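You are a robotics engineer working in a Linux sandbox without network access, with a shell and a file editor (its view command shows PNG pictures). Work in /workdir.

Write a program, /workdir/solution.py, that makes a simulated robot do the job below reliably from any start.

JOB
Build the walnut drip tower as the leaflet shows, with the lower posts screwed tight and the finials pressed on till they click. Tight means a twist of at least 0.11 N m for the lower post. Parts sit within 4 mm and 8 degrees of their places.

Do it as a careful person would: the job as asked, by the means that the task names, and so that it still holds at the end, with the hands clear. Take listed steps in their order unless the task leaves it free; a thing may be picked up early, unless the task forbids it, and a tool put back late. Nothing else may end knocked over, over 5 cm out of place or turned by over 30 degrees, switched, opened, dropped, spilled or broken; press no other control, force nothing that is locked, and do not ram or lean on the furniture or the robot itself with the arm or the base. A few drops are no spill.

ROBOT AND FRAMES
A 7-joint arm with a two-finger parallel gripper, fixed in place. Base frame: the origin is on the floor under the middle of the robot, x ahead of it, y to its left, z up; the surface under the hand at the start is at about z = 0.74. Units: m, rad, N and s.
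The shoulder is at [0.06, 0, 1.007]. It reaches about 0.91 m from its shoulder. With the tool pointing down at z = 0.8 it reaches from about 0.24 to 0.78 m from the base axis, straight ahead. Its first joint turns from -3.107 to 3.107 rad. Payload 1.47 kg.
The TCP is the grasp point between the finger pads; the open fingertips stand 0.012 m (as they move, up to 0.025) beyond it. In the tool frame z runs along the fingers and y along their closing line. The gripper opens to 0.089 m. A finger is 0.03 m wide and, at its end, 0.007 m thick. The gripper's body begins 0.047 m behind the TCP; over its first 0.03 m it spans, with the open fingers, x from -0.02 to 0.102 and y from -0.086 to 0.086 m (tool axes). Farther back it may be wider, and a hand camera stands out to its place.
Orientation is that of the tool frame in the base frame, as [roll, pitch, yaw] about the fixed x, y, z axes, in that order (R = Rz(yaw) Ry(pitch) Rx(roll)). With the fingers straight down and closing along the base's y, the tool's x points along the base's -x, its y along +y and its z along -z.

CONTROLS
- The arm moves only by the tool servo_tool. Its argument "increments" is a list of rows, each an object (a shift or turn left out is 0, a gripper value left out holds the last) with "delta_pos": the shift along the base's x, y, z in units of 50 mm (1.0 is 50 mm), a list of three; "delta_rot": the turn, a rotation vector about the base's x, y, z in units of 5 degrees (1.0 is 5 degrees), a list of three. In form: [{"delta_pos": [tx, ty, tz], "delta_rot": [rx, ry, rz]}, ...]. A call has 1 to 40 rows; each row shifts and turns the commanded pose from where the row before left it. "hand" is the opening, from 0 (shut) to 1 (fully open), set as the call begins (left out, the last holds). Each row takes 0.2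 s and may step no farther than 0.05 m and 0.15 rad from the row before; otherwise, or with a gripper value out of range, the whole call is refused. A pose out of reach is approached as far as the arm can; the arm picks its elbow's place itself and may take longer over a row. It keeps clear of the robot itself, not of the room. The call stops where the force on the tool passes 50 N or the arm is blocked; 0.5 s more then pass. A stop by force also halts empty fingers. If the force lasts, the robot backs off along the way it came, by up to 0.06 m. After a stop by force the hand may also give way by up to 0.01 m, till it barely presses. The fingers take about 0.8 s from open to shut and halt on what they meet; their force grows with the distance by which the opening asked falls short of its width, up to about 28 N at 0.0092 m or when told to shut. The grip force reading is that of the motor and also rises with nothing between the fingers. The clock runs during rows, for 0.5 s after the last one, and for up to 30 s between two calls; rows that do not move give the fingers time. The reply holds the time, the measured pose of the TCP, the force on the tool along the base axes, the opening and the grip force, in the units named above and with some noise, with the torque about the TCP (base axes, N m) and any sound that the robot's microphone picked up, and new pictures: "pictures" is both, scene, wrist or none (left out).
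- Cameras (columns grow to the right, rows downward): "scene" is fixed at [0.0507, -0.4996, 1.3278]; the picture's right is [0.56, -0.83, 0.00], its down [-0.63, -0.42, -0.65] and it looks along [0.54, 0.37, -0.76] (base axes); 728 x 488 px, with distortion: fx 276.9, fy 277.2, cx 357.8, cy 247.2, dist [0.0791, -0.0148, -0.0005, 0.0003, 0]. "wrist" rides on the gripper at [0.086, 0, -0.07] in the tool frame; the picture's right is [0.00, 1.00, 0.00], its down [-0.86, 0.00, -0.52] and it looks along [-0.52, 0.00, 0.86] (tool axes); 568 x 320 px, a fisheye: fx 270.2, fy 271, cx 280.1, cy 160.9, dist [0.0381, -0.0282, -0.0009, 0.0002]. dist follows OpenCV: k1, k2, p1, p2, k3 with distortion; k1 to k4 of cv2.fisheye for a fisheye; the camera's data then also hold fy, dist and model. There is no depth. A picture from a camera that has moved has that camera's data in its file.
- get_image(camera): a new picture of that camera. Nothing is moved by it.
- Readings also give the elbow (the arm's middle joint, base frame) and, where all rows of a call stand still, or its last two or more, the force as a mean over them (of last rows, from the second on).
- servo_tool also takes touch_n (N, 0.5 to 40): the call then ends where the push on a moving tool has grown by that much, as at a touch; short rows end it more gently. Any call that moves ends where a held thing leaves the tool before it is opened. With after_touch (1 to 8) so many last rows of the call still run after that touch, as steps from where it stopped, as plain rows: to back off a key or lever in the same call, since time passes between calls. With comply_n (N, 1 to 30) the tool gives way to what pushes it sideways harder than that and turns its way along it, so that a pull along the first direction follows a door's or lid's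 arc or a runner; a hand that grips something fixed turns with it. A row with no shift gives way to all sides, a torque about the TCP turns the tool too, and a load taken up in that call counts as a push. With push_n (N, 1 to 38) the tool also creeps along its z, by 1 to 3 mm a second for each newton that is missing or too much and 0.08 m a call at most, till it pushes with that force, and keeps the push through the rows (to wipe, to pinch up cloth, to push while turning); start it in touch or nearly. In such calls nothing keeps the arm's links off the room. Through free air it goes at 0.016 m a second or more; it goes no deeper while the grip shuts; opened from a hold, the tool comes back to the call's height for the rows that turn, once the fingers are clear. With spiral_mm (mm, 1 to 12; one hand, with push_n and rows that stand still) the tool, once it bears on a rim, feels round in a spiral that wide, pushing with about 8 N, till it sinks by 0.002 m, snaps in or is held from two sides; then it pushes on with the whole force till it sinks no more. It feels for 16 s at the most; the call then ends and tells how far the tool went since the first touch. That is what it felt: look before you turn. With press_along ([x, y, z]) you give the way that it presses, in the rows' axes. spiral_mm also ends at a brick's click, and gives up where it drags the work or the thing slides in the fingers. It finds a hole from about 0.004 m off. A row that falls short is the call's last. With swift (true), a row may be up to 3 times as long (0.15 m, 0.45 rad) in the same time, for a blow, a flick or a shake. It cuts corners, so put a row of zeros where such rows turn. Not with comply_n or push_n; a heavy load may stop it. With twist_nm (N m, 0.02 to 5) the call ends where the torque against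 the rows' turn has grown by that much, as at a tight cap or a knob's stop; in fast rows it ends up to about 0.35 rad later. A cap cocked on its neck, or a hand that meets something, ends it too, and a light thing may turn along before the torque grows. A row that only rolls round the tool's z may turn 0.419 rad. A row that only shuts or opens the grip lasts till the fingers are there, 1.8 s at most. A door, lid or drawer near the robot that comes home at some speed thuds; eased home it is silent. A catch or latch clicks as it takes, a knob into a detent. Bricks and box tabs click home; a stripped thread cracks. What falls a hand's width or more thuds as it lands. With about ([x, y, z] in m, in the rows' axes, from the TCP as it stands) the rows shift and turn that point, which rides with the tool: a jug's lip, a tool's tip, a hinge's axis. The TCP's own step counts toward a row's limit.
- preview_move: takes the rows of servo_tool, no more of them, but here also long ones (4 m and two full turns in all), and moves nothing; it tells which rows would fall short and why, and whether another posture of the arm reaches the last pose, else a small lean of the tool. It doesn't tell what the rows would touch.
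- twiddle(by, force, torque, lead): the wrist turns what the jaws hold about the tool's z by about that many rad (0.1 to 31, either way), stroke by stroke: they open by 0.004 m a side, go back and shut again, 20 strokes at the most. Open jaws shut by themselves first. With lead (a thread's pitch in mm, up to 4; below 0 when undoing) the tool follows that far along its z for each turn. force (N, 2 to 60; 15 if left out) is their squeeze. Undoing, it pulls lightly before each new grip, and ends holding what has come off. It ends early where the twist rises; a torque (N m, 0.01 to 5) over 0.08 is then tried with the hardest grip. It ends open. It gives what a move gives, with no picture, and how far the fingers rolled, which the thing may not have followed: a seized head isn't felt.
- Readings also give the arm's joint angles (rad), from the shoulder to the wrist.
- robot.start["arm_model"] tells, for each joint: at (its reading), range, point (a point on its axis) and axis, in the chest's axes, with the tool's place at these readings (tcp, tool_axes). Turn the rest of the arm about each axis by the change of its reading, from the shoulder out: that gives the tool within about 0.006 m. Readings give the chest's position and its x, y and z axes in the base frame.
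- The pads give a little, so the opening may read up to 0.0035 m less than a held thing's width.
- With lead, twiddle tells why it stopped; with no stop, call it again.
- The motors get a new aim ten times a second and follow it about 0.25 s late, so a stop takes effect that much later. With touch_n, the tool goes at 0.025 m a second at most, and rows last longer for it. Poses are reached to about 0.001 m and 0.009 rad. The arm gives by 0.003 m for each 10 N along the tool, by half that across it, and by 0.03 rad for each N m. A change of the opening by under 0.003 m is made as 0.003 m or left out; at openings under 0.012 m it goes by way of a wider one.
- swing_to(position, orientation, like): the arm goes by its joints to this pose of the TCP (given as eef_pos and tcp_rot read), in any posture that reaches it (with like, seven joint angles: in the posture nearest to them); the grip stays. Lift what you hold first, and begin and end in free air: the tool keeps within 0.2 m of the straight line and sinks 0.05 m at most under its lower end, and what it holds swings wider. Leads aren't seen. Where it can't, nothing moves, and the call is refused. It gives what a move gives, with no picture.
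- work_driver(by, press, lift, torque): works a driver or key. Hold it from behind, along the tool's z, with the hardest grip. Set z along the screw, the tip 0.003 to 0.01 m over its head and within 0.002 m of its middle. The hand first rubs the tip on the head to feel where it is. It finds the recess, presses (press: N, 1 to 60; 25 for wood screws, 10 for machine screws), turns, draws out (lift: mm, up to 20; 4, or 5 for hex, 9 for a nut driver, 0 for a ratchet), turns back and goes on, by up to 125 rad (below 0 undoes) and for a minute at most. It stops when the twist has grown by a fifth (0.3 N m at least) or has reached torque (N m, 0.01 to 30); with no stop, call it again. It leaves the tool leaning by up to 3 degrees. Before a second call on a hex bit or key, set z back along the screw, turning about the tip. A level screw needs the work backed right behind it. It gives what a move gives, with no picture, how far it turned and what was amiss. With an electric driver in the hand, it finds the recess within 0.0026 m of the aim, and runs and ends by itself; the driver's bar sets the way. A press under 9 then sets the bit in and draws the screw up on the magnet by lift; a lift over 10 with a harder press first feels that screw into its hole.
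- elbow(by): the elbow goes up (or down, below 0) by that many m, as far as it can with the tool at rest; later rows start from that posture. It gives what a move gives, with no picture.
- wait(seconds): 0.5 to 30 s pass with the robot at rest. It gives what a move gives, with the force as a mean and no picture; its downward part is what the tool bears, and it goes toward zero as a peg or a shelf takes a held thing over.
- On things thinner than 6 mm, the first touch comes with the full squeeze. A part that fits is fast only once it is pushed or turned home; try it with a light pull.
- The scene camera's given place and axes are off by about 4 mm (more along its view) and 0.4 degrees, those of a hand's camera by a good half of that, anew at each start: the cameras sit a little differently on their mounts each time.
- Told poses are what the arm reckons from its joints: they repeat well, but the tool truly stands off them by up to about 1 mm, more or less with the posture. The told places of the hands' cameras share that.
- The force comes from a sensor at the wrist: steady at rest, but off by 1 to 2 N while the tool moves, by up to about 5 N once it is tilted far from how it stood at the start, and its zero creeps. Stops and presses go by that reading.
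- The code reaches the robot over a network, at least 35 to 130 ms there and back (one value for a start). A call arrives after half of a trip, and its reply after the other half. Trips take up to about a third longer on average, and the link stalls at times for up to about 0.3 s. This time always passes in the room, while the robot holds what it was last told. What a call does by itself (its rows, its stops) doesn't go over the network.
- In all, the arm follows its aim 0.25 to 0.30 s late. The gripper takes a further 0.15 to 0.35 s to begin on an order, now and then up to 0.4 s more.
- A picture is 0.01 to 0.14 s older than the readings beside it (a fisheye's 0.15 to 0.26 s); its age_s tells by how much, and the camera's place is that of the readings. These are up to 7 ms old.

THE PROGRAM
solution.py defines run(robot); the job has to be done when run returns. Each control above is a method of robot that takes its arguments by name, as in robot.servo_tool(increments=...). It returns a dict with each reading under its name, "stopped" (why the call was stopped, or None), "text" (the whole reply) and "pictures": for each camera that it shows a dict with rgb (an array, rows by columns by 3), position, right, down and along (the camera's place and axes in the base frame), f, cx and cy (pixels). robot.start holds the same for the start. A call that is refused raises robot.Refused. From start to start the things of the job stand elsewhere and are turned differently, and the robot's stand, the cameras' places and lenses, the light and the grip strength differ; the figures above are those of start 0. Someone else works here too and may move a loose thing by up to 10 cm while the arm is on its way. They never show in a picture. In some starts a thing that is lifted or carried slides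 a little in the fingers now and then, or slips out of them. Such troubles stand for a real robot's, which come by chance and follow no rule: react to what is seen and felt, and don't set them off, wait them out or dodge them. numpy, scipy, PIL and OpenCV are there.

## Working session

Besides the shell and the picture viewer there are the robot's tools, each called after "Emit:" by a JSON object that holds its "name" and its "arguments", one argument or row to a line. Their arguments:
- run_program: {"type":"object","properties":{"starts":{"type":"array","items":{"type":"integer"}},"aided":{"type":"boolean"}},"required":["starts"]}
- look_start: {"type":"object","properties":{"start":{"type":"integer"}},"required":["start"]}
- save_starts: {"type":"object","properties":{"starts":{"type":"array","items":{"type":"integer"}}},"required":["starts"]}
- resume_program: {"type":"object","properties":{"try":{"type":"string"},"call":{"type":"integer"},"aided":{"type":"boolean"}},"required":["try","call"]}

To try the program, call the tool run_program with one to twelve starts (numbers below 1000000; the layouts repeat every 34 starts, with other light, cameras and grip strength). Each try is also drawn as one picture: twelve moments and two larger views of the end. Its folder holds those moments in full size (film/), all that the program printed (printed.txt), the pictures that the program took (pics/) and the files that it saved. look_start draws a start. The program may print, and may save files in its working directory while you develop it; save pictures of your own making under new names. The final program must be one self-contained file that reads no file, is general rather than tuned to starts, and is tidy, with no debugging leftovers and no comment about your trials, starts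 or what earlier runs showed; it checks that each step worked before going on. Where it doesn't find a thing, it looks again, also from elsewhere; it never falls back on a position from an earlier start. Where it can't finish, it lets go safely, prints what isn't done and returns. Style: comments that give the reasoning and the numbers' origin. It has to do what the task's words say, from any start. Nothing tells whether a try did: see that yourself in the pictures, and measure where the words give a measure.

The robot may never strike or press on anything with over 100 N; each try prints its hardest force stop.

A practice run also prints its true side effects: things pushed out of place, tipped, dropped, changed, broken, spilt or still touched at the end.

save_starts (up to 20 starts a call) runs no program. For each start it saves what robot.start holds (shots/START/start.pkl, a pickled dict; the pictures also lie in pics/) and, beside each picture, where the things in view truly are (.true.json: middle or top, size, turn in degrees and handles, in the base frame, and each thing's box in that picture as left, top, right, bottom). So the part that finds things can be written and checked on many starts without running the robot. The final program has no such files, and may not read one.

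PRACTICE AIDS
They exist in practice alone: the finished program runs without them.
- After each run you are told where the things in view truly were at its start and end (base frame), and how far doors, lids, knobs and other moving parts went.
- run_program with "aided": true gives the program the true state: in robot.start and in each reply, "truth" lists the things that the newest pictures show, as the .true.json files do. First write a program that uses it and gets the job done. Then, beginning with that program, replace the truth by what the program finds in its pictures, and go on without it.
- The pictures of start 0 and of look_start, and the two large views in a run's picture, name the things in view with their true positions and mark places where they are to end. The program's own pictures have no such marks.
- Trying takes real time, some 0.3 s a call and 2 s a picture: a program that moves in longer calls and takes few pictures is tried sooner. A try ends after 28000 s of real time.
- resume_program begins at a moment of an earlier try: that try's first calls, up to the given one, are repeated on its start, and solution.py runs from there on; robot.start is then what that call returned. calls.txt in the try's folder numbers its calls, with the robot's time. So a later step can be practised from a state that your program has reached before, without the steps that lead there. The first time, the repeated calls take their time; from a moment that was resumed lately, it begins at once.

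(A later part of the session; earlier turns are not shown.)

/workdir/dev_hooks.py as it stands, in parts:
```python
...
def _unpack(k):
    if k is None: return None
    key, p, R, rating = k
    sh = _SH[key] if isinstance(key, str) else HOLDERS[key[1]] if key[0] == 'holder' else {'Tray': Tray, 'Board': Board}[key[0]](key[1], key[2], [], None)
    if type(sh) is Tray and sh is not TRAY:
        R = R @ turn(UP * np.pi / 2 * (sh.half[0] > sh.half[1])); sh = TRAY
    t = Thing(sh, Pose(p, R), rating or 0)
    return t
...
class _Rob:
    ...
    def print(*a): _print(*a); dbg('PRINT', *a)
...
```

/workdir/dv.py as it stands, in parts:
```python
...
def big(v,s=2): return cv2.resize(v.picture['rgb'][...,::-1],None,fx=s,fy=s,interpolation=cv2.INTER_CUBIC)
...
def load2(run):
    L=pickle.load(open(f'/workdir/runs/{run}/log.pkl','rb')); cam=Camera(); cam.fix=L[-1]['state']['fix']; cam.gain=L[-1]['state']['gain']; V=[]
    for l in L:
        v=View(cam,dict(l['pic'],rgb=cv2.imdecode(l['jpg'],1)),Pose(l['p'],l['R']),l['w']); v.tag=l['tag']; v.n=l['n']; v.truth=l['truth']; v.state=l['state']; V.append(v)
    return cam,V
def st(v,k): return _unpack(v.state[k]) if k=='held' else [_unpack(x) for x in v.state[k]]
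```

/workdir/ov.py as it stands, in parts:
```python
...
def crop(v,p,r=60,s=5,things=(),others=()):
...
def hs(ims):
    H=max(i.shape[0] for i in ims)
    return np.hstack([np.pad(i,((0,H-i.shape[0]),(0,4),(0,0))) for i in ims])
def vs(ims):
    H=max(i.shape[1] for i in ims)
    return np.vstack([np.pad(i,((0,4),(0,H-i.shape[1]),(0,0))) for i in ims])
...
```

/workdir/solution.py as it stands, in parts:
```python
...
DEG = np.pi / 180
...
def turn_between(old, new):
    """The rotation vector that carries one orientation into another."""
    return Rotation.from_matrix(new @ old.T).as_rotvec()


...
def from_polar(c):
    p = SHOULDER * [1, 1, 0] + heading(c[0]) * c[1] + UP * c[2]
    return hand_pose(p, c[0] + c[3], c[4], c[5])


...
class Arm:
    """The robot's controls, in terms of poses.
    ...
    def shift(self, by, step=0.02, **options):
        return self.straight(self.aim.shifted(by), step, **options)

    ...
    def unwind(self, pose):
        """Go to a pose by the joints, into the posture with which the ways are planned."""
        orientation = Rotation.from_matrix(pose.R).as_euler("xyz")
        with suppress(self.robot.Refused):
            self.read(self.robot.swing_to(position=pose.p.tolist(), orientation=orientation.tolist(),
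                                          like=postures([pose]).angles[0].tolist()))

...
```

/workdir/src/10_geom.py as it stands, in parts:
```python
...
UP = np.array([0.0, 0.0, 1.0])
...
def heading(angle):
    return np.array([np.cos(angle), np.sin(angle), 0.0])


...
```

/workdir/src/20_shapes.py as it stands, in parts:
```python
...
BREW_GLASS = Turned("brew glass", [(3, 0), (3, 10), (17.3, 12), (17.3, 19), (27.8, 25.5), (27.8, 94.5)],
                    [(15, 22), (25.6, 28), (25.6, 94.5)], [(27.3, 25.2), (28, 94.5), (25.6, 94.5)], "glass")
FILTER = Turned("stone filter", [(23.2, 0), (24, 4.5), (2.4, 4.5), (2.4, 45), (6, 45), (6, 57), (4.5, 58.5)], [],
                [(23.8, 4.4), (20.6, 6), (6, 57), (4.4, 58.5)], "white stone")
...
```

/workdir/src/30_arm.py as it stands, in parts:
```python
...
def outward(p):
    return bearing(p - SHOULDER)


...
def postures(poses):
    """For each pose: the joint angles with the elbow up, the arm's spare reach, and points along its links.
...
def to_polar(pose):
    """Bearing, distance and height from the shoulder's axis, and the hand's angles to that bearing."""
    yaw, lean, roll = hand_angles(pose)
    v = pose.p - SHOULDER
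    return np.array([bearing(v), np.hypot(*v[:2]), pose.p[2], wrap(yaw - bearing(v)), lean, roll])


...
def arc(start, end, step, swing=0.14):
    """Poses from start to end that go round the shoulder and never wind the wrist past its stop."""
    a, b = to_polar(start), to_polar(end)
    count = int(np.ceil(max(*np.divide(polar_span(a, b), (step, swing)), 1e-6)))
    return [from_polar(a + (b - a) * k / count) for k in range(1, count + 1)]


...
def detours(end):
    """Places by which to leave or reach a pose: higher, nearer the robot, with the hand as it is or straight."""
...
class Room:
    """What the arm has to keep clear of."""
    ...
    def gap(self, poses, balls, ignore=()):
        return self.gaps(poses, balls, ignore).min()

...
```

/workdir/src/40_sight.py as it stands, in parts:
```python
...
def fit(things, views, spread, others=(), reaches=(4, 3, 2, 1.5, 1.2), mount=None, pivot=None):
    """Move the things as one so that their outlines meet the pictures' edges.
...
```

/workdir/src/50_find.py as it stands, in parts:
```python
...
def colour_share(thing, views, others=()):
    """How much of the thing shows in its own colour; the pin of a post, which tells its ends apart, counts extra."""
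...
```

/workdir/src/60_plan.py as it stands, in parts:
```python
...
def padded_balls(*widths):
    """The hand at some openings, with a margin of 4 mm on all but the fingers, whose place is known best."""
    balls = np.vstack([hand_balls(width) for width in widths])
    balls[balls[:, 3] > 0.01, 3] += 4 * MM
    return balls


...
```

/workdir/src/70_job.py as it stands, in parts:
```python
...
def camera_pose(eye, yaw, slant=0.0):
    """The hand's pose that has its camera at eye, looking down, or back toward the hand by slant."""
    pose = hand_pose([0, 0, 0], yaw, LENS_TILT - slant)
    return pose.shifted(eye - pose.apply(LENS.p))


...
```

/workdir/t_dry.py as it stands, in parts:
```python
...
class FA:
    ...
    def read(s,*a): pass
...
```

View /workdir/v/a.png

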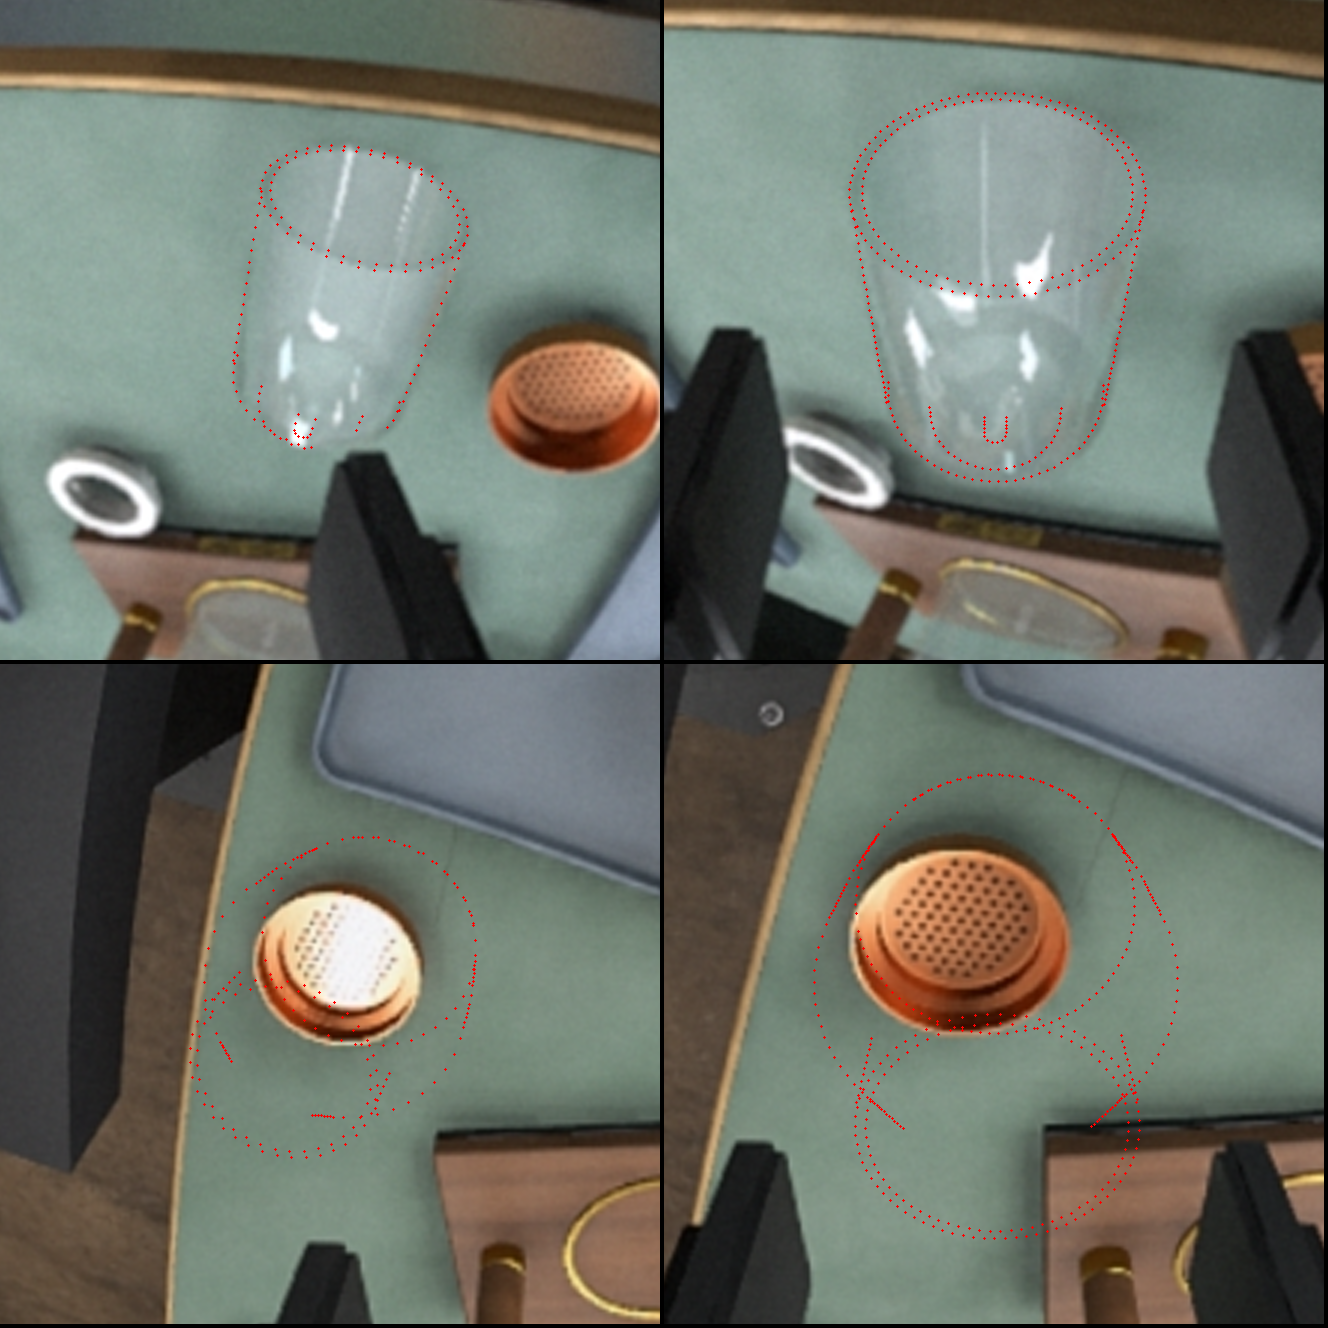

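```bash
cd /workdir; export OMP_NUM_THREADS=1; cat > /tmp/a.py <<'E'
exec(open('/workdir/ov.py').read())
for run,name in (('023_start36','brew glass'),('023_start39','carafe')):
    cam,V=load2(run); v=V[-1]; room=Room(); room.fixtures,room.loose,room.tower=[st(v,k) for k in ('fixtures','loose','tower')]
    t=[t for t in room.loose if t.shape.name==name][0]; room.loose.remove(t); point=t.middle; toward=outward(point)
    balls=padded_balls(round(v.width,4),0)
    for side in (-1.9, np.pi, 1.9):
        options = [camera_pose(point * [1, 1, 0] + heading(toward + side) * 0.09 + UP * z, toward, slant)
                       for z in (1.04, 1.12, 1.2, 1.28, 1.36) for slant in (0, -0.3) if z > point[2] + 0.15]
        print(side,[(round(postures([p]).spare[0],2),round(room.gap([p],balls),3)) for p in options][::2], postures(options).angles[::3].round(2).tolist())
E
python3 /tmp/a.py | sed 's/np.float64//g'
```

```text
-1.9 [((-1.0), (-1.0)), ((-1.0), (-1.0)), ((-1.0), (-1.0)), ((-1.0), (-1.0)), ((-1.0), (-1.0))] [[-0.04, -1.35, -0.0, 3.07, 1.41, 0.88, -1.57], [-0.09, -1.44, -0.0, 3.0, 1.55, 0.76, -1.67], [-0.13, -1.1, -0.0, 2.32, 0.45, 1.38, -1.28], [-0.22, -1.11, -0.0, 2.25, 0.78, 1.19, -1.3]]
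3.141592653589793 [((-1.0), (-1.0)), ((-1.0), (-1.0)), ((-1.0), (-1.0)), ((-1.0), (-1.0)), ((-1.0), (-1.0))] [[0.08, -1.3, -0.0, 2.95, -3.14, 0.94, 3.14], [0.08, -1.44, -0.0, 2.85, 3.14, 0.89, -3.14], [0.08, -0.94, -0.0, 2.11, -3.14, 1.42, 3.14], [0.08, -0.94, -0.0, 1.95, 3.14, 1.29, -3.14]]
1.9 [((-1.0), (-1.0)), ((-1.0), (-1.0)), ((-1.0), (-1.0)), ((-1.0), (-1.0)), ((-1.0), (-1.0))] [[0.2, -1.35, -0.0, 3.07, -1.41, 0.88, 1.57], [0.24, -1.44, -0.0, 3.0, -1.55, 0.76, 1.67], [0.29, -1.1, -0.0, 2.32, -0.45, 1.38, 1.28], [0.37, -1.11, -0.0, 2.25, -0.78, 1.19, 1.3]]
-1.9 [((-1.0), (-1.0)), ((-1.0), (-1.0)), ((-1.0), (-1.0)), ((-1.0), (-1.0)), ((-1.0), (-1.0))] [[-0.12, -1.42, -0.0, 3.03, 2.08, 1.02, -2.13], [-0.43, -1.51, -0.0, 2.93, 1.84, 1.05, -2.18], [-0.06, -1.09, -0.0, 2.24, 2.22, 1.46, -1.88], [-0.46, -1.1, -0.0, 2.14, 0.98, 1.4, -1.84]]
3.141592653589793 [((-1.0), (-1.0)), ((-1.0), (-1.0)), ((-1.0), (-1.0)), ((-1.0), (-1.0)), ((-1.0), (-1.0))] [[0.21, -1.6, -0.0, 3.0, 3.14, 1.2, -3.14], [-2.93, -1.6, -0.0, 2.86, 0.0, 2.72, -3.14], [0.21, -1.07, -0.0, 2.14, 3.14, 1.53, -3.14], [-2.93, -1.02, -0.0, 1.96, 0.0, 3.05, -3.14]]
1.9 [((-1.0), (-1.0)), ((-1.0), (-1.0)), ((-1.0), (-1.0)), ((-1.0), (-1.0)), ((-1.0), (-1.0))] [[0.54, -1.42, -0.0, 3.03, -2.08, 1.02, 2.13], [0.85, -1.51, -0.0, 2.93, -1.84, 1.05, 2.18], [0.48, -1.09, -0.0, 2.24, -2.22, 1.46, 1.88], [0.88, -1.1, -0.0, 2.14, -0.98, 1.4, 1.84]]
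```

```bash
cd /workdir; grep -v "servo_tool\|elbow" runs/023_start41/trace.txt | grep -v "refit\|grounded\|grip \|twiddle" | sed -n '/FORCED DROP brew/,$p' | awk '!/remeasure/ || /None/ || /brew|filter/' | cut -c1-150 | head -75
```

```text
[278 1143]   FORCED DROP brew glass row 3 of 11 foot [512.5   6.5 839.3]
[280 1146] PRINT Step 7: the brew glass has slipped out of the fingers.
[280 1146] hunt brew glass [520.6 -30.9 913.5] cpu 676
[285 1154]   remeasure brew glass 3 None
[288 1198]   close 3 brew glass [419.   14.  769.2] tilt 90 r 0.26 err [1.  1.  1.2] truetilt 90
[288 1198]   tracked brew glass [419.7  14.4 767.3] tilt 90 r 0.29 err [ 1.7  1.4 -0.7] truetilt 90
[288 1198]   FOUND [419.7  14.4 767.3] tilt 90 r 0.29 err [ 1.7  1.4 -0.7] truetilt 90 cpu 721
[288 1198] ==== step 7 brew glass cpu 722 q3 0.438
[288 1198] plan brew glass pick [25.8 66.  22. ] cost 1.82 4.54 at [419.7  14.4 767.3] tilt 90
[290 1211]   remeasure brew glass 1 None
[290 1211] PRINT Step 7: the brew glass isn't where it was.
[290 1211] hunt brew glass [419.7  14.4 767.3] cpu 724
[294 1223]   remeasure stone filter 2 [ 0.7  0.6 -2.1] tilt 0.5 r 0.54 z 746.6
[294 1223]   remeasure brew glass 2 None
[294 1223]   close 0 brew glass [419.2  14.6 769. ] tilt 90 r 0.19 err [1.2 1.6 1. ] truetilt 90
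[294 1223]   tracked brew glass [419.2  14.6 769. ] tilt 90 r 0.19 err [1.2 1.6 1. ] truetilt 90
[294 1223]   tracked brew glass [ 0.   0.  47.2] tilt 0 r 0.00 NOT TRUE
[294 1223]   FOUND [419.2  14.6 769. ] tilt 90 r 0.19 err [1.2 1.6 1. ] truetilt 90 cpu 757
[294 1223] ==== step 7 brew glass cpu 757 q3 0.11
[295 1256] PRINT Step 7: there is no free way for the arm.
[295 1256] ==== step 7 brew glass cpu 783 q3 0.098
[296 1284] PRINT Step 7: there is no free way for the arm.
[296 1284] ==== step 7 brew glass cpu 808 q3 0.087
[297 1311] PRINT Step 7: there is no free way for the arm.
[297 1311] ==== step 7 brew glass cpu 833 q3 0.079
[297 1311] plan brew glass pick [ 25.5 -22.3   0. ] cost 0.43 1.85 at [419.2  14.6 769. ] tilt 90
[298 1330]   remeasure brew glass 1 [ 0.6 -0.7 -1.8] tilt 89.7 r 0.28 z 767.0
[298 1330]   remeasure brew glass 1 [-0.3 -0.3 -0.5] tilt 89.9 r 0.29 z 766.7
[303 1340]   hold [ 0.2 -0.  -0.1] [0.  0.5 0. ] support 0.26 w 0.0555 err [ 1.7  0.6 -0.9] truetilt 90
[303 1340]   set down at tilt 90
[305 1347]   hold [ 0.3 -0.2 -0.8] [0.1 0.4 0.2] support 0.28 w 0.0555 err [-0.4  2.  -0.3] truetilt 89
[310 1358] PRINT Step 7: the brew glass was laid down to be taken anew.
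[310 1358] hunt brew glass [380.  378.  767.8] cpu 851
[315 1368]   remeasure brew glass 3 None
[318 1404]   close 3 brew glass [376.9 376.9 768.3] tilt 90 r 0.21 err [-0.1  0.9  0.3] truetilt 90
[318 1404]   tracked brew glass [377.6 377.8 767.5] tilt 90 r 0.25 err [ 0.6  1.8 -0.5] truetilt 90
[318 1404]   FOUND [377.6 377.8 767.5] tilt 90 r 0.25 err [ 0.6  1.8 -0.5] truetilt 90 cpu 876
[318 1404] ==== step 7 brew glass cpu 877 q3 0.578
[318 1404] plan brew glass pick [90.9 30.1 22. ] cost 1.04 3.85 at [377.6 377.8 767.5] tilt 90
[320 1425]   remeasure brew glass 2 [ 1.8 -0.6  3.1] tilt 89.5 r 0.32 z 770.2
[320 1425]   remeasure brew glass 1 [-0.1  0.1 -0.2] tilt 89.5 r 0.32 z 769.9
[325 1434]   hold [-0.1 -0.2  1.3] [ 0.1 -0.2 -0.1] support 0.3 w 0.0555 err [1.1 1.7 2.7] truetilt 90
[326 1440]   hold [-0.8  0.2  0.8] [ 0.  -0.3 -0. ] support 0.37 w 0.0555 err [ 1.   2.9 -0.4] truetilt 1
[331 1447]   inserted [-0.3 -0.1 -1. ] [-0.4 -0.7  2. ] [ 82.5 -59.8   0.3]
[333 1450] ==== step 7 brew glass cpu 893 q3 0.093
[333 1450] plan brew glass pick [22.5 -0.3  0.1] cost 0.0 0.27 at [483.7  73.6 792.3] tilt 0
[335 1458]   remeasure brew glass 2 [ 0.9 -1.2  1.9] tilt 0.2 r 0.55 z 746.9
[335 1458]   remeasure brew glass 1 [ 0. -0. -0.] tilt 0.2 r 0.58 z 746.8
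[340 1466]   hold [-0.5 -0.2 -0.7] [-0.2 -0.4 -0. ] support 0.48 w 0.0561 err [1.4 0.8 1.1] truetilt 0
[341 1472]   hold [ 0.3 -0.1 -0.6] [-0.4  0.2  0. ] support 0.48 w 0.0561 err [ 2.1 -0.2  1.2] truetilt 1
[347 1480]   inserted [ 0.2 -0.3  1.1] [-0.1  0.   0.7] [-47.2  -0.3   0.2]
[350 1486]   remeasure brew glass 2 [ 0.1 -0.4  0.9] tilt 0.8 r 0.50 z 875.1
[350 1486]   remeasure brew glass 2 [ 0.1 -0.4  0.9] tilt 0.8 r 0.50 z 875.1
[350 1486] placed brew glass [0.2 0.4 0.6] tilt 0.7 err [ 1.5 -0.2  1.1] truetilt 0
[350 1486] ==== step 8 stone filter cpu 899 q3 -0.312
[350 1486] plan stone filter pick [22.5  0.5  0.1] cost 0.3 1.75 at [436.6 171.2 778. ] tilt 0
[352 1494]   remeasure stone filter 2 [ 1.3  0.2 -1.4] tilt 0.0 r 0.65 z 747.3
[352 1494]   remeasure stone filter 1 [0.1 0.1 0.3] tilt 0.1 r 0.64 z 747.6
[357 1501]   hold [ 0.4 -0.5 -0.6] [0.  0.1 0. ] support 0.64 w 0.0121 err [1.9 1.1 0.7] truetilt 0
[361 1509]   FORCED DROP stone filter row 9 of 16 foot [501.4 -33.9 962.3]
[363 1512] PRINT Step 8: the stone filter has slipped out of the fingers.
[363 1512] hunt stone filter [ 499.8  -72.3 1021.4] cpu 903
[367 1519]   remeasure stone filter 3 None
[370 1562]   close 3 stone filter [463.6  96.8 779.2] tilt 68 r 0.42 NOT TRUE
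[375 1584]   close 3 stone filter [ 529.5 -130.6  788. ] tilt 1 r 0.28 NOT TRUE
[380 1613]   close 3 stone filter [ 564.7 -151.3  784.3] tilt 145 r 0.27 NOT TRUE
[380 1613]   tracked stone filter [464.  96. 779.] tilt 70 r 0.24 NOT TRUE
[395 1655]   remeasure stone filter 11 None
[398 1700]   close 3 stone filter [446.3 142.7 764.1] tilt 110 r 0.43 err [1.3 0.7 3.1] truetilt 109
[401 1719]   close 3 stone filter [464.4  95.7 780.2] tilt 71 r 0.36 NOT TRUE
[402 1726]   close 1 stone filter [775.5 537.1 755. ] tilt 109 r 0.35 NOT TRUE
[402 1726]   tracked stone filter [446.5 143.  760.6] tilt 109 r 0.35 err [ 1.5  1.  -0.4] truetilt 109
[402 1726]   FOUND [446.5 143.  760.6] tilt 109 r 0.35 err [ 1.5  1.  -0.4] truetilt 109 cpu 1058
[402 1726] ==== step 8 stone filter cpu 1058 q3 -0.559
[402 1726] plan stone filter pick [110.2 -11.    0. ] cost 1.5 2.86 at [446.5 143.  760.6] tilt 109
```

```bash
cd /workdir; grep -v "elbow" runs/023_start53/trace.txt | grep -v "refit\|grounded\|twiddle" | awk '!/remeasure/ || /None/ || /lower/' | sed -n 3,70p | cut -c1-150
```

```text
[26 118] fix [ 2.1  1.1  2.5 -0.6 -1.6  0.5] trays 2 holders 3 clutter [[267.0, 210.0], [99.0, 153.0]]
[26 118] shelf 0.72 | shelf 0.71 | seat ring 0.70 | seat ring 0.65 | lid 0.57 | carafe co 0.67 | shower di 0.56 | stone fil 0.51 | lower pos 0.50 | lo
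[26 118] ==== step 1 lower post cpu 133 q3 -0.054
[26 118] plan lower post pick [45.  -0.8 -0.1] cost 0.0 0.08 at [605.5 138.3 825.2] tilt 1
[28 132]   remeasure lower post 2 [ 1.3  1.6 -0.4] tilt 0.4 r 0.57 z 746.0
[28 132]   remeasure lower post 1 [-1.5 -1.3 -2.2] tilt 0.3 r 0.63 z 743.8
[32 139]     grip 0.0 -> 19.2 27.7 [ 0.1 -0.2 -0.2]
[33 140]   hold [-1.3 -0.1 -0. ] [ 0.4 -0.2  0. ] support 0.7 w 0.0192 err [ 0.3 -1.3  0.3] truetilt 0
[37 150]     grip 0.0 -> 10.5 28.0 [1.5 1.2 1.8]
[37 150]   FORCED DROP lower post row 19 of 22 foot [ 599.3 -275.5  795.1]
[40 154]   SLID [30.6 -0.2  0.9] [ 0.  17.7  0. ] support 0.21 w 0.0097 
[40 154] PRINT Step 1: the lower post has slipped and is barely held.
[40 154]   set down at tilt 0
[41 163]   SLID [ 31.7  -0.1 -14.6] [ 0.  17.5 -0. ] support 0.21 w 0.0097 
[42 174]   hold [0.9 0.6 0.5] [-0.2  0.1  0.1] support 0.26 w 0.0097 
[43 176]     servo_tool 863.6 [0.9 1.7 0. ] stopped in row 10: touch
[45 179]     grip 32.0 -> 32.1 0.0 [0.9 1.5 0.3]
[46 182] ==== step 1 lower post cpu 143 q3 -0.377
[46 182] plan lower post pick [ 7.5 -0.   0.2] cost 0.0 0.02 at [605.8  83.9 825.5] tilt 0
[48 191]   remeasure lower post 2 None
[48 191] PRINT Step 1: the lower post isn't where it was.
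[48 191] hunt lower post [605.8  83.9 825.5] cpu 145
[51 197]   remeasure carafe 3 None
[54 241]   close 3 carafe [507.2  89.1 798.1] tilt 1 r 0.52 err [ 0.2 -0.9  2.1] truetilt 0
[54 241]   tracked carafe [507.   88.7 796.9] tilt 0 r 0.39 err [ 0.  -1.3  0.9] truetilt 0
[54 241]   remeasure lower post 3 None
[57 292]   close 3 lower post [598.4  76.3 825.3] tilt 0 r 0.36 NOT TRUE
[57 292]   tracked lower post [598.3  76.  823.7] tilt 0 r 0.45 NOT TRUE
[57 292]   FOUND [598.3  76.  823.7] tilt 0 r 0.45 NOT TRUE cpu 218
[57 292] ==== step 1 lower post cpu 219 q3 0.103
[57 292] plan lower post pick [7.6 0.  0.1] cost 0.0 0.02 at [598.3  76.  823.7] tilt 0
[59 304]   remeasure lower post 2 [0.5 0.3 1.1] tilt 0.4 r 0.63 z 746.1
[59 304]   remeasure lower post 1 [ 0.6 -0.  -1.2] tilt 0.9 r 0.59 z 744.9
[63 312]     grip 0.0 -> 20.0 27.9 [ 0.3 -0.1 -0.3]
[64 313]     servo_tool 907.5 [ 0.2 -0.2 -0.5] stopped in row 6: the held thing left the tool
[65 315] PRINT Step 1: the lower post has slipped out of the fingers.
[65 315] hunt lower post [599.2  75.4 860. ] cpu 221
[68 321]   remeasure lower post 3 None
[68 321]   tracked lower post [ 0.   0.  78.8] tilt 0 r 0.00 NOT TRUE
[81 384]   remeasure lower post 11 None
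[84 429]   close 3 lower post [ 357.3 -368.3  758.5] tilt 86 r 0.54 err [-0.7  1.7  2.5] truetilt 85
[84 429]   tracked lower post [ 356.7 -370.5  756.8] tilt 84 r 0.53 err [-1.3 -0.5  0.8] truetilt 85
[84 429]   FOUND [ 356.7 -370.5  756.8] tilt 84 r 0.53 err [-1.3 -0.5  0.8] truetilt 85 cpu 451
[84 429] ==== step 1 lower post cpu 453 q3 -0.269
[84 429] plan lower post pick [-120.   -0.    0.] cost 0.17 0.47 at [ 395.  -345.   818.8] tilt 0
[86 442]   remeasure lower post 2 None
[86 442] PRINT Step 1: the lower post isn't where it was.
[86 442] hunt lower post [ 395.  -345.   818.8] cpu 456
[90 451]   remeasure lower post 3 [0.5 1.  1.2] tilt 86.8 r 0.56 z 753.7
[90 451]   remeasure lower post 3 None
[90 451]   tracked lower post [ 0.   0.  78.8] tilt 0 r 0.00 NOT TRUE
[104 514]   remeasure lower post 11 None
[104 514]   tracked lower post [ 0.   0.  78.8] tilt 0 r 0.00 NOT TRUE
[104 514]   FOUND [ 0.   0.  78.8] tilt 0 r 0.00 NOT TRUE cpu 708
[104 514] ==== step 1 lower post cpu 709 q3 0.457
[104 514] plan lower post pick [-71.8 -31.8   0. ] cost 1.05 1.88 at [ 356.7 -370.5  756.8] tilt 84
[107 554]   remeasure lower post 2 [ 0.1 -0.9  0.2] tilt 84.4 r 0.53 z 749.5
[107 554]   remeasure lower post 1 [-0.6  2.8 -2.3] tilt 85.4 r 0.54 z 748.5
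[111 562]     grip 0.0 -> 19.7 28.0 [0.6 1.3 0.3]
[112 563]     servo_tool 806.5 [0.4 1.5 0. ] stopped in row 5: the held thing left the tool
[113 564] PRINT Step 1: the lower post has slipped out of the fingers.
[113 564] hunt lower post [ 357.2 -371.1  792.8] cpu 712
[117 573]   remeasure lower post 3 None
[121 617]   close 3 lower post [ 356.3 -371.   758.7] tilt 87 r 0.52 err [-0.7 -0.   1.7] truetilt 85
[121 617]   tracked lower post [ 356.2 -371.2  756.5] tilt 85 r 0.53 err [-0.8 -0.2 -0.5] truetilt 85
[121 617]   FOUND [ 356.2 -371.2  756.5] tilt 85 r 0.53 err [-0.8 -0.2 -0.5] truetilt 85 cpu 768
[121 617] ==== step 1 lower post cpu 769 q3 0.775
[121 617] plan lower post pick [-71.6 -32.1   0. ] cost 1.05 2.43 at [ 356.2 -371.2  756.5] tilt 85
```

```bash
cd /workdir; export OMP_NUM_THREADS=1; cat > /tmp/a.py <<'E'
exec(open('/workdir/ov.py').read())
cam,V=load2('023_start53')
a=[v for v in V if v.n in (41,42,45,48,59,66,67,68)]
print([(v.n,v.tag) for v in a])
for v in V:
    if v.n in (26,45,48,59,68,104): print(v.n,[(u['name'][:10],(np.array(u['centre'])*1000).round().tolist(),u['tilt']) for u in v.truth if 'lower' in u['name'] or 'tray' in u['name'] or 'drip carafe' in u['name']])
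ims=[big(v,1) for v in a]
cv2.imwrite('v/a.png',vs([hs(ims[k:k+2]) for k in range(0,len(ims),2)]))
E
python3 /tmp/a.py; grep "^\[4[0-8] " runs/023_start53/trace.txt | cut -c1-200
```

```text
[(41, 'set_down<free_hand<<module><_run_code'), (42, 'set_down<free_hand<<module><_run_code'), (48, 'grip<take<take<mount'), (59, 'grip<take<take<mount'), (66, 'visit<look_round<hunt<<module>'), (67, 'visit<look_round<hunt<<module>'), (68, 'visit<look_round<hunt<<module>')]
26 [('drip caraf', [516.0, 105.0, 796.0], 0), ('lower post', [606.0, 140.0, 824.0], 0)]
48 [('drip caraf', [507.0, 90.0, 796.0], 0), ('lower post', [358.0, -370.0, 756.0], 85)]
59 [('drip caraf', [507.0, 90.0, 796.0], 0), ('lower post', [358.0, -370.0, 756.0], 85)]
68 [('drip caraf', [507.0, 90.0, 796.0], 0), ('lower post', [358.0, -370.0, 756.0], 85)]
104 [('drip caraf', [507.0, 90.0, 796.0], 0), ('lower post', [358.0, -370.0, 756.0], 85)]
[40 154]   SLID [30.6 -0.2  0.9] [ 0.  17.7  0. ] support 0.21 w 0.0097 
[40 154] PRINT Step 1: the lower post has slipped and is barely held.
[40 154]   set down at tilt 0
[41 163]   SLID [ 31.7  -0.1 -14.6] [ 0.  17.5 -0. ] support 0.21 w 0.0097 
[42 174]   hold [0.9 0.6 0.5] [-0.2  0.1  0.1] support 0.26 w 0.0097 
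[43 176]     servo_tool 863.6 [0.9 1.7 0. ] stopped in row 10: touch
[45 179]     grip 32.0 -> 32.1 0.0 [0.9 1.5 0.3]
[46 182] ==== step 1 lower post cpu 143 q3 -0.377
[46 182] plan lower post pick [ 7.5 -0.   0.2] cost 0.0 0.02 at [605.8  83.9 825.5] tilt 0
[48 191]   remeasure lower post 2 None
[48 191] PRINT Step 1: the lower post isn't where it was.
[48 191] hunt lower post [605.8  83.9 825.5] cpu 145
```

View /workdir/v/a.png

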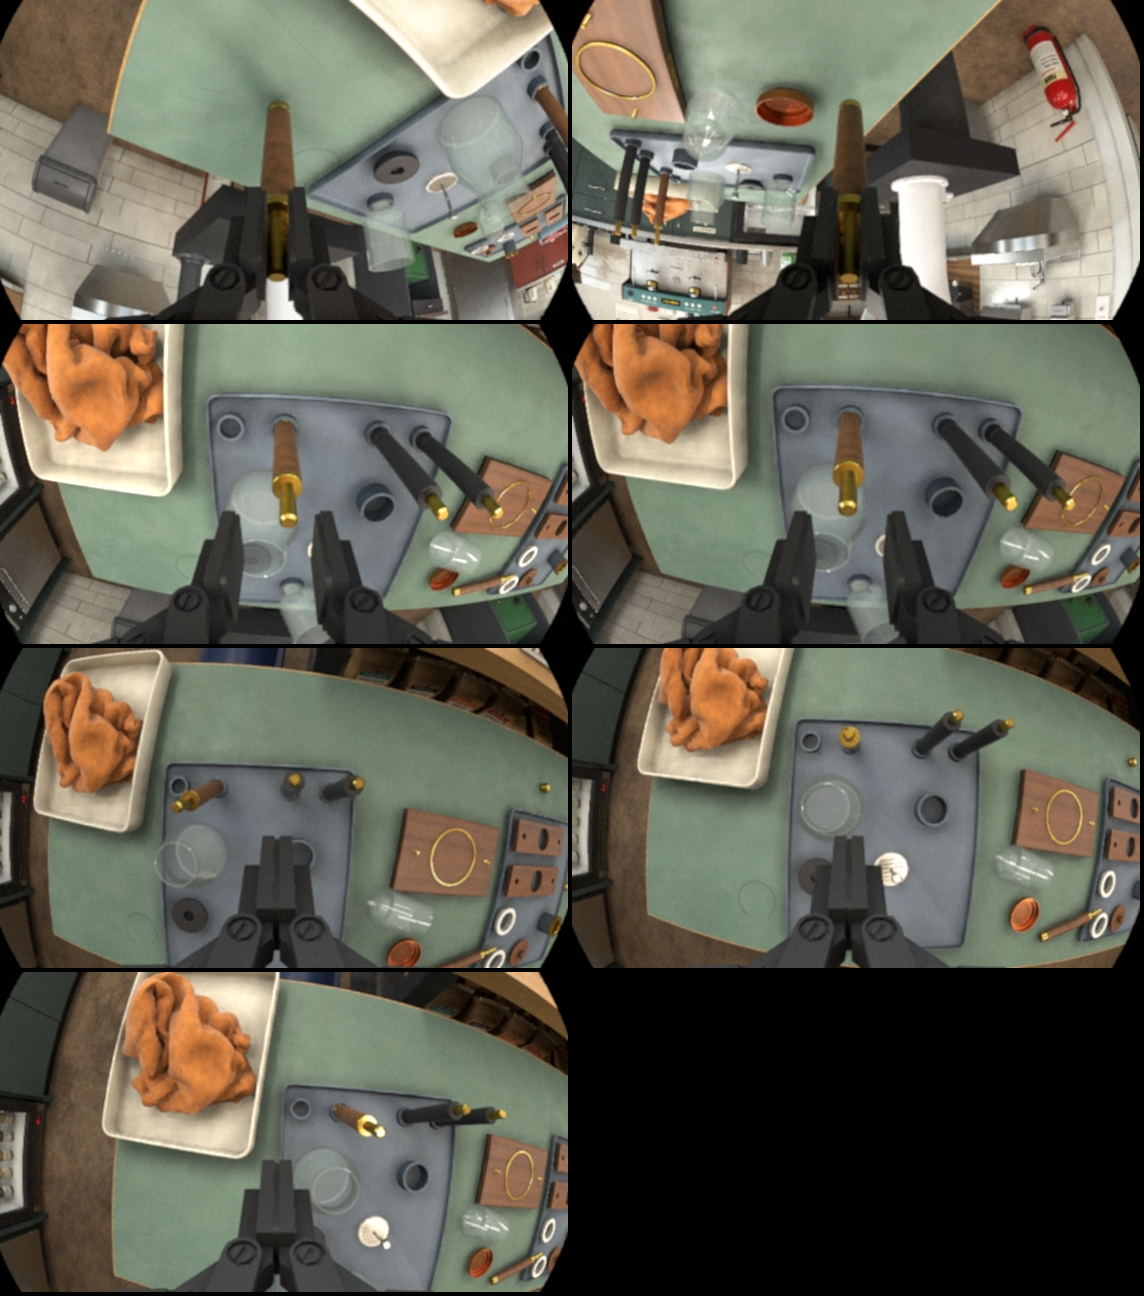

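```bash
cd /workdir; export OMP_NUM_THREADS=1; grep -v "servo_tool\|elbow" runs/023_start41/trace.txt | grep -v "refit\|grounded\|grip \|twiddle" | sed -n '/^\[402 1726\] plan/,$p' | awk '!/remeasure/ || /None/ || /filter/' | cut -c1-150 | head -24; cat > /tmp/a.py <<'E'
exec(open('/workdir/ov.py').read())
cam,V=load2('023_start41')
v=[v for v in V if v.n==290][-1]; room=Room(); room.fixtures,room.loose,room.tower=[st(v,k) for k in ('fixtures','loose','tower')]; room.table=_unpack(v.state['table'])
room.loose=[t for t in room.loose if t.shape is not BREW_GLASS]
print(to_polar(v.hand),postures([v.hand]).angles)
for balls in (padded_balls(round(v.width,4)),padded_balls(round(v.width,4),0)):
    print(room.gap([v.hand],balls),[round(room.gap(arc(v.hand,d,.012,.07),balls),4).item() for d in detours(v.hand)[:12]])
ims=[]
k=[i for i,v in enumerate(V) if v.n>402][0]
t=[t for t in st(V[k],'loose') if t.shape is FILTER][0]
others=[o for key in ('loose','tower','fixtures') for o in st(V[k],key) if o.shape is not FILTER]
a=[v for v in V if 395<v.n<=398]+V[k:k+2]
for v in a:
    (g,),sup=fit([t],[v],[.001]*3+[.03]*3,others); print(v.n,v.tag[:20],round(sup,2),round(colour_share(g,[v],others),2))
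cv2.imwrite('v/a.png',vs([hs([crop(v,t.middle,65,2) for v in a]),hs([crop(v,t.middle,65,2,[t],others) for v in a])]))
E
python3 /tmp/a.py
```

```text
[402 1726] plan stone filter pick [110.2 -11.    0. ] cost 1.5 2.86 at [446.5 143.  760.6] tilt 109
[404 1745]   remeasure stone filter 2 None
[404 1745] PRINT Step 8: the stone filter isn't where it was.
[404 1745] hunt stone filter [446.5 143.  760.6] cpu 1070
[409 1756]   remeasure stone filter 3 None
[412 1796]   close 3 stone filter [446.5 143.1 760.8] tilt 110 r 0.45 err [ 1.5  1.1 -0.2] truetilt 109
[415 1814]   close 3 stone filter [464.6  95.8 777.9] tilt 71 r 0.40 NOT TRUE
[415 1814]   tracked stone filter [446.1 142.8 760.9] tilt 108 r 0.29 err [ 1.1  0.8 -0.1] truetilt 109
[428 1850]   remeasure stone filter 11 None
[431 1894]   close 3 stone filter [464.2  95.7 779.9] tilt 71 r 0.36 NOT TRUE
[432 1899]   close 1 stone filter [773.5 537.  758.2] tilt 110 r 0.32 NOT TRUE
[436 1917]   close 3 stone filter [446.3 142.9 763.7] tilt 110 r 0.32 err [1.3 0.9 2.7] truetilt 109
[436 1917]   tracked stone filter [446.5 142.4 761. ] tilt 109 r 0.27 err [1.5 0.4 0. ] truetilt 109
[436 1917]   FOUND [446.1 142.8 760.9] tilt 108 r 0.29 err [ 1.1  0.8 -0.1] truetilt 109 cpu 1234
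[436 1917] ==== step 8 stone filter cpu 1234 q3 -0.661
[436 1917] plan stone filter pick [110.7 -11.    0. ] cost 1.5 2.86 at [446.1 142.8 760.9] tilt 108
[438 1934]   remeasure stone filter 2 None
[438 1934] PRINT Step 8: the stone filter isn't where it was.
[438 1934] hunt stone filter [446.1 142.8 760.9] cpu 1245
[442 1943]   remeasure stone filter 3 None
[445 1973]   close 3 stone filter [464.1  95.7 778.7] tilt 71 r 0.37 NOT TRUE
[448 1992]   close 3 stone filter [446.3 143.1 761.5] tilt 110 r 0.34 err [1.3 1.1 0.5] truetilt 109
[448 1992]   tracked stone filter [464.1  96.1 778.2] tilt 71 r 0.24 NOT TRUE
[462 2028]   remeasure stone filter 11 NoneTraceback (most recent call last):
  File "/tmp/a.py", line 3, in <module>
    v=[v for v in V if v.n==290][-1]; room=Room(); room.fixtures,room.loose,room.tower=[st(v,k) for k in ('fixtures','loose','tower')]; room.table=_unpack(v.state['table'])
      ~~~~~~~~~~~~~~~~~~~~~~~~~~^^^^
IndexError: list index out of range
```

View /workdir/v/a.png

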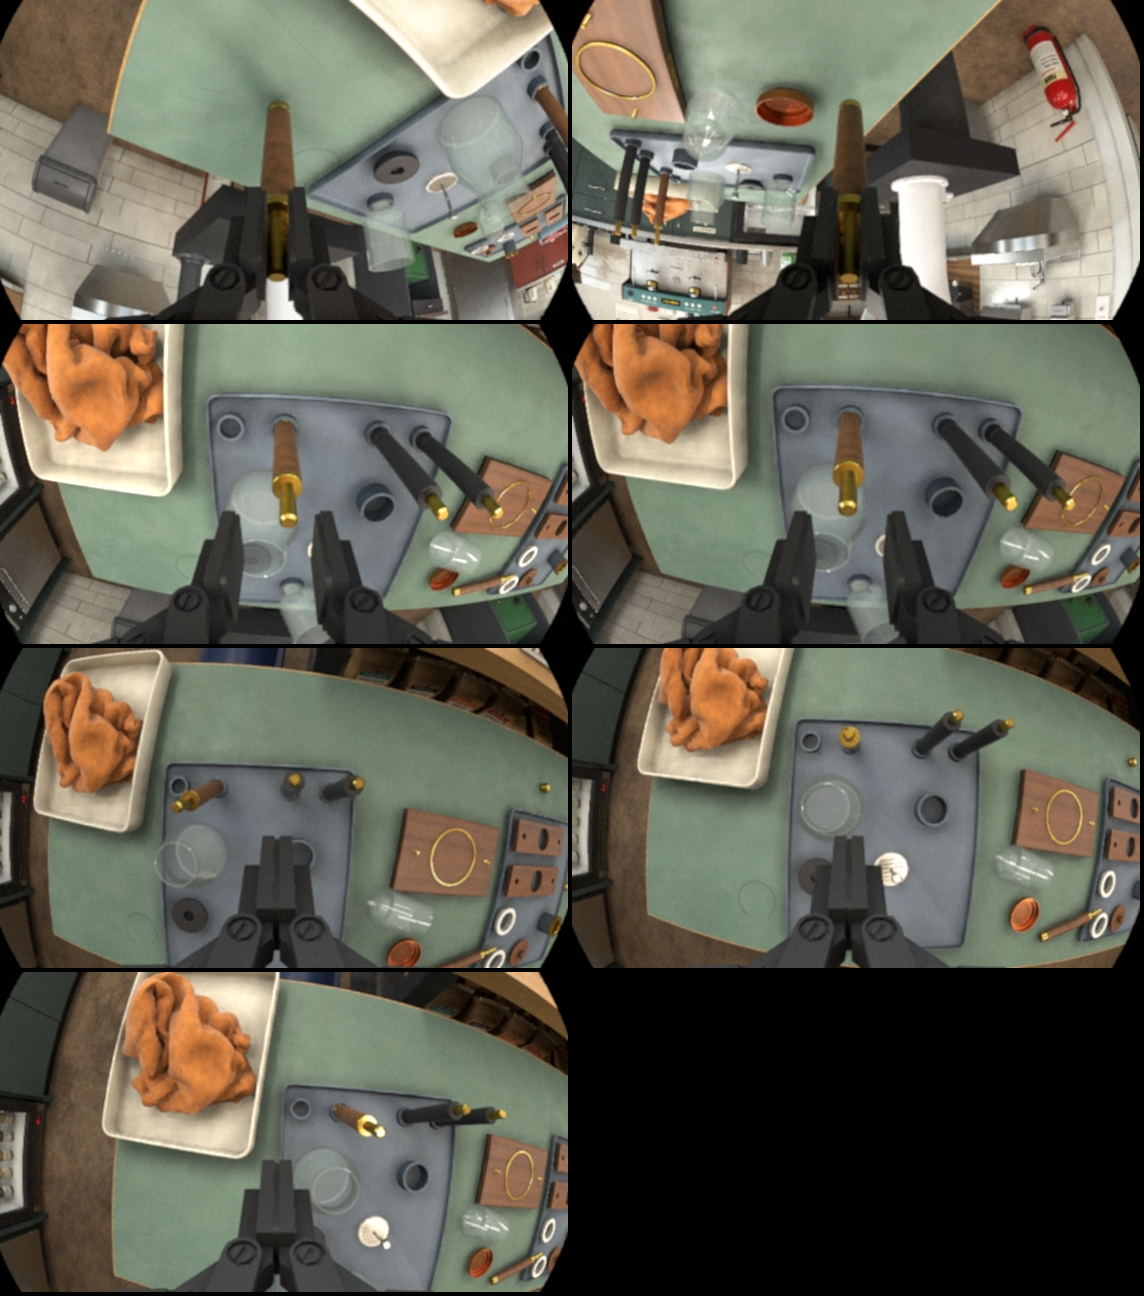

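```bash
cd /workdir; export OMP_NUM_THREADS=1; sed -i 's/if v.n==290\]/if v.n<=294]/' /tmp/a.py; python3 /tmp/a.py && echo done; grep "^\[2\(89\|9[0-7]\) " runs/023_start41/trace.txt | cut -c1-100 | grep "servo\|elbow"
```

```text
[ 0.04  0.23  1.02 -0.    0.55  0.  ] [[ 0.75 -1.36 -0.    2.94  0.82  1.16 -0.62]]
-1.0 [-1.0, -1.0, -1.0, -1.0, -1.0, -1.0, -1.0, -1.0, -1.0, -1.0, -1.0, -1.0]
-1.0 [-1.0, -1.0, -1.0, -1.0, -1.0, -1.0, -1.0, -1.0, -1.0, -1.0, -1.0, -1.0]
396 visit<look_close<tra 0.52 0.98
397 visit<look_close<tra 0.44 0.97
398 visit<look_close<tra 0.43 0.42
403 visit<side_view<grip 0.4 0.41
404 grip<take<take<put_a 0.42 0.37
done
[290 1211]     elbow
[292 1219]     elbow
[294 1223]     elbow
```

View /workdir/v/a.png

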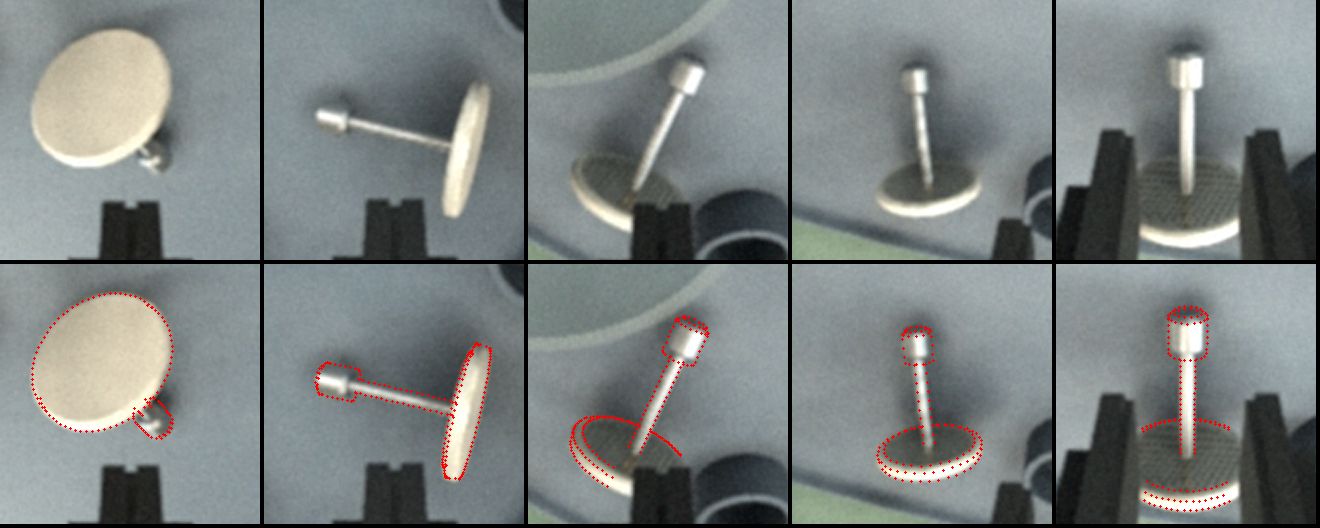

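```bash
cd /workdir; export OMP_NUM_THREADS=1; cp -r src /tmp/src_bak3; cat src/[1-6]*.py > solution.py; cat >> solution.py <<'E'

def run(robot):
    import pickle
    arm = Arm(robot); rng = np.random.default_rng(1); out = []
    arm.shift(UP * max(0.0, 1.10 - arm.pose.p[2]), 0.045, width=0.0)
    arm.unwind(from_polar([0, 0.36, 1.12, 0, 0.2, 0]))
    while len(out) < 400:
        c = [rng.uniform(-.9, .9), rng.uniform(.17, .36), rng.uniform(.76, 1.15), rng.uniform(-2.9, 2.9), rng.uniform(-.5, 1.2), rng.choice([0, 0, -.38, .38])]
        goal = from_polar(c); poses = arc(arm.aim, goal, 0.045)
        if len(poses) > 40 or postures(arc(arm.aim, goal, .012, .07)).spare.min() < 0: continue
        rows = [{"delta_pos": ((n.p - o.p) / 0.05).tolist(), "delta_rot": (turn_between(o.R, n.R) / (5 * DEG)).tolist()} for o, n in zip([arm.aim] + poses, poses)]
        r = robot.preview_move(increments=rows)
        out.append((c, [(p.p, p.R) for p in poses], r['text']))
    pickle.dump(out, open('prev.pkl', 'wb'))
E
echo ok
```

```text
ok
```

Emit:
{"name": "run_program", "arguments": {
  "starts": [0],
  "aided": true
}}

```text
start 0: the program ran to its end; ended at 36 s after 402 calls; force stops 0; side effects: none; picture: runs/024_start0/film.png
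truly, at the start (base frame, m): walnut tower base middle [0.454, -0.121, 0.754], turned -158.0 degrees; upper post middle [0.556, 0.085, 0.82], turned -90.0 degrees; tower shelf middle [0.544, -0.425, 0.758], turned -90.0 degrees; white seat ring middle [0.384, -0.355, 0.754], turned -90.0 degrees; upper post middle [0.556, 0.03, 0.82], turned -90.0 degrees; tower shelf middle [0.462, -0.425, 0.758], turned -90.0 degrees; white seat ring middle [0.384, -0.43, 0.754], turned -90.0 degrees; drip carafe middle [0.466, 0.205, 0.796], turned -90.0 degrees; carafe cover middle [0.371, 0.22, 0.753], turned -90.0 degrees; brew glass middle [0.421, 0.038, 0.793], turned 109.0 degrees; stone filter middle [0.339, 0.101, 0.775], turned 156.0 degrees; shower dish middle [0.254, -0.095, 0.748], turned 44.0 degrees; drip valve middle [0.337, -0.6, 0.754], turned 111.0 degrees; water glass middle [0.28, 0.211, 0.794], turned 5.0 degrees; tower lid middle [0.308, -0.4, 0.76], turned -90.0 degrees; lower post middle [0.556, 0.24, 0.824], turned -90.0 degrees
truly, at the end (base frame, m): walnut tower base middle [0.454, -0.121, 0.754], turned -158.0 degrees; upper post middle [0.556, 0.085, 0.82], turned -90.0 degrees; tower shelf middle [0.544, -0.425, 0.758], turned -90.0 degrees; white seat ring middle [0.384, -0.355, 0.754], turned -90.0 degrees; upper post middle [0.556, 0.03, 0.82], turned -90.0 degrees; tower shelf middle [0.462, -0.425, 0.758], turned -90.0 degrees; white seat ring middle [0.384, -0.43, 0.754], turned -90.0 degrees; drip carafe middle [0.466, 0.205, 0.796], turned -90.0 degrees; carafe cover middle [0.371, 0.22, 0.753], turned -90.0 degrees; brew glass middle [0.421, 0.038, 0.793], turned 109.0 degrees; stone filter middle [0.339, 0.101, 0.775], turned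 156.0 degrees; shower dish middle [0.254, -0.095, 0.748], turned 44.0 degrees; drip valve middle [0.337, -0.6, 0.754], turned 111.0 degrees; water glass middle [0.28, 0.211, 0.794], turned 5.0 degrees; tower lid middle [0.308, -0.4, 0.76], turned -90.0 degrees; lower post middle [0.556, 0.24, 0.824], turned -90.0 degrees
```

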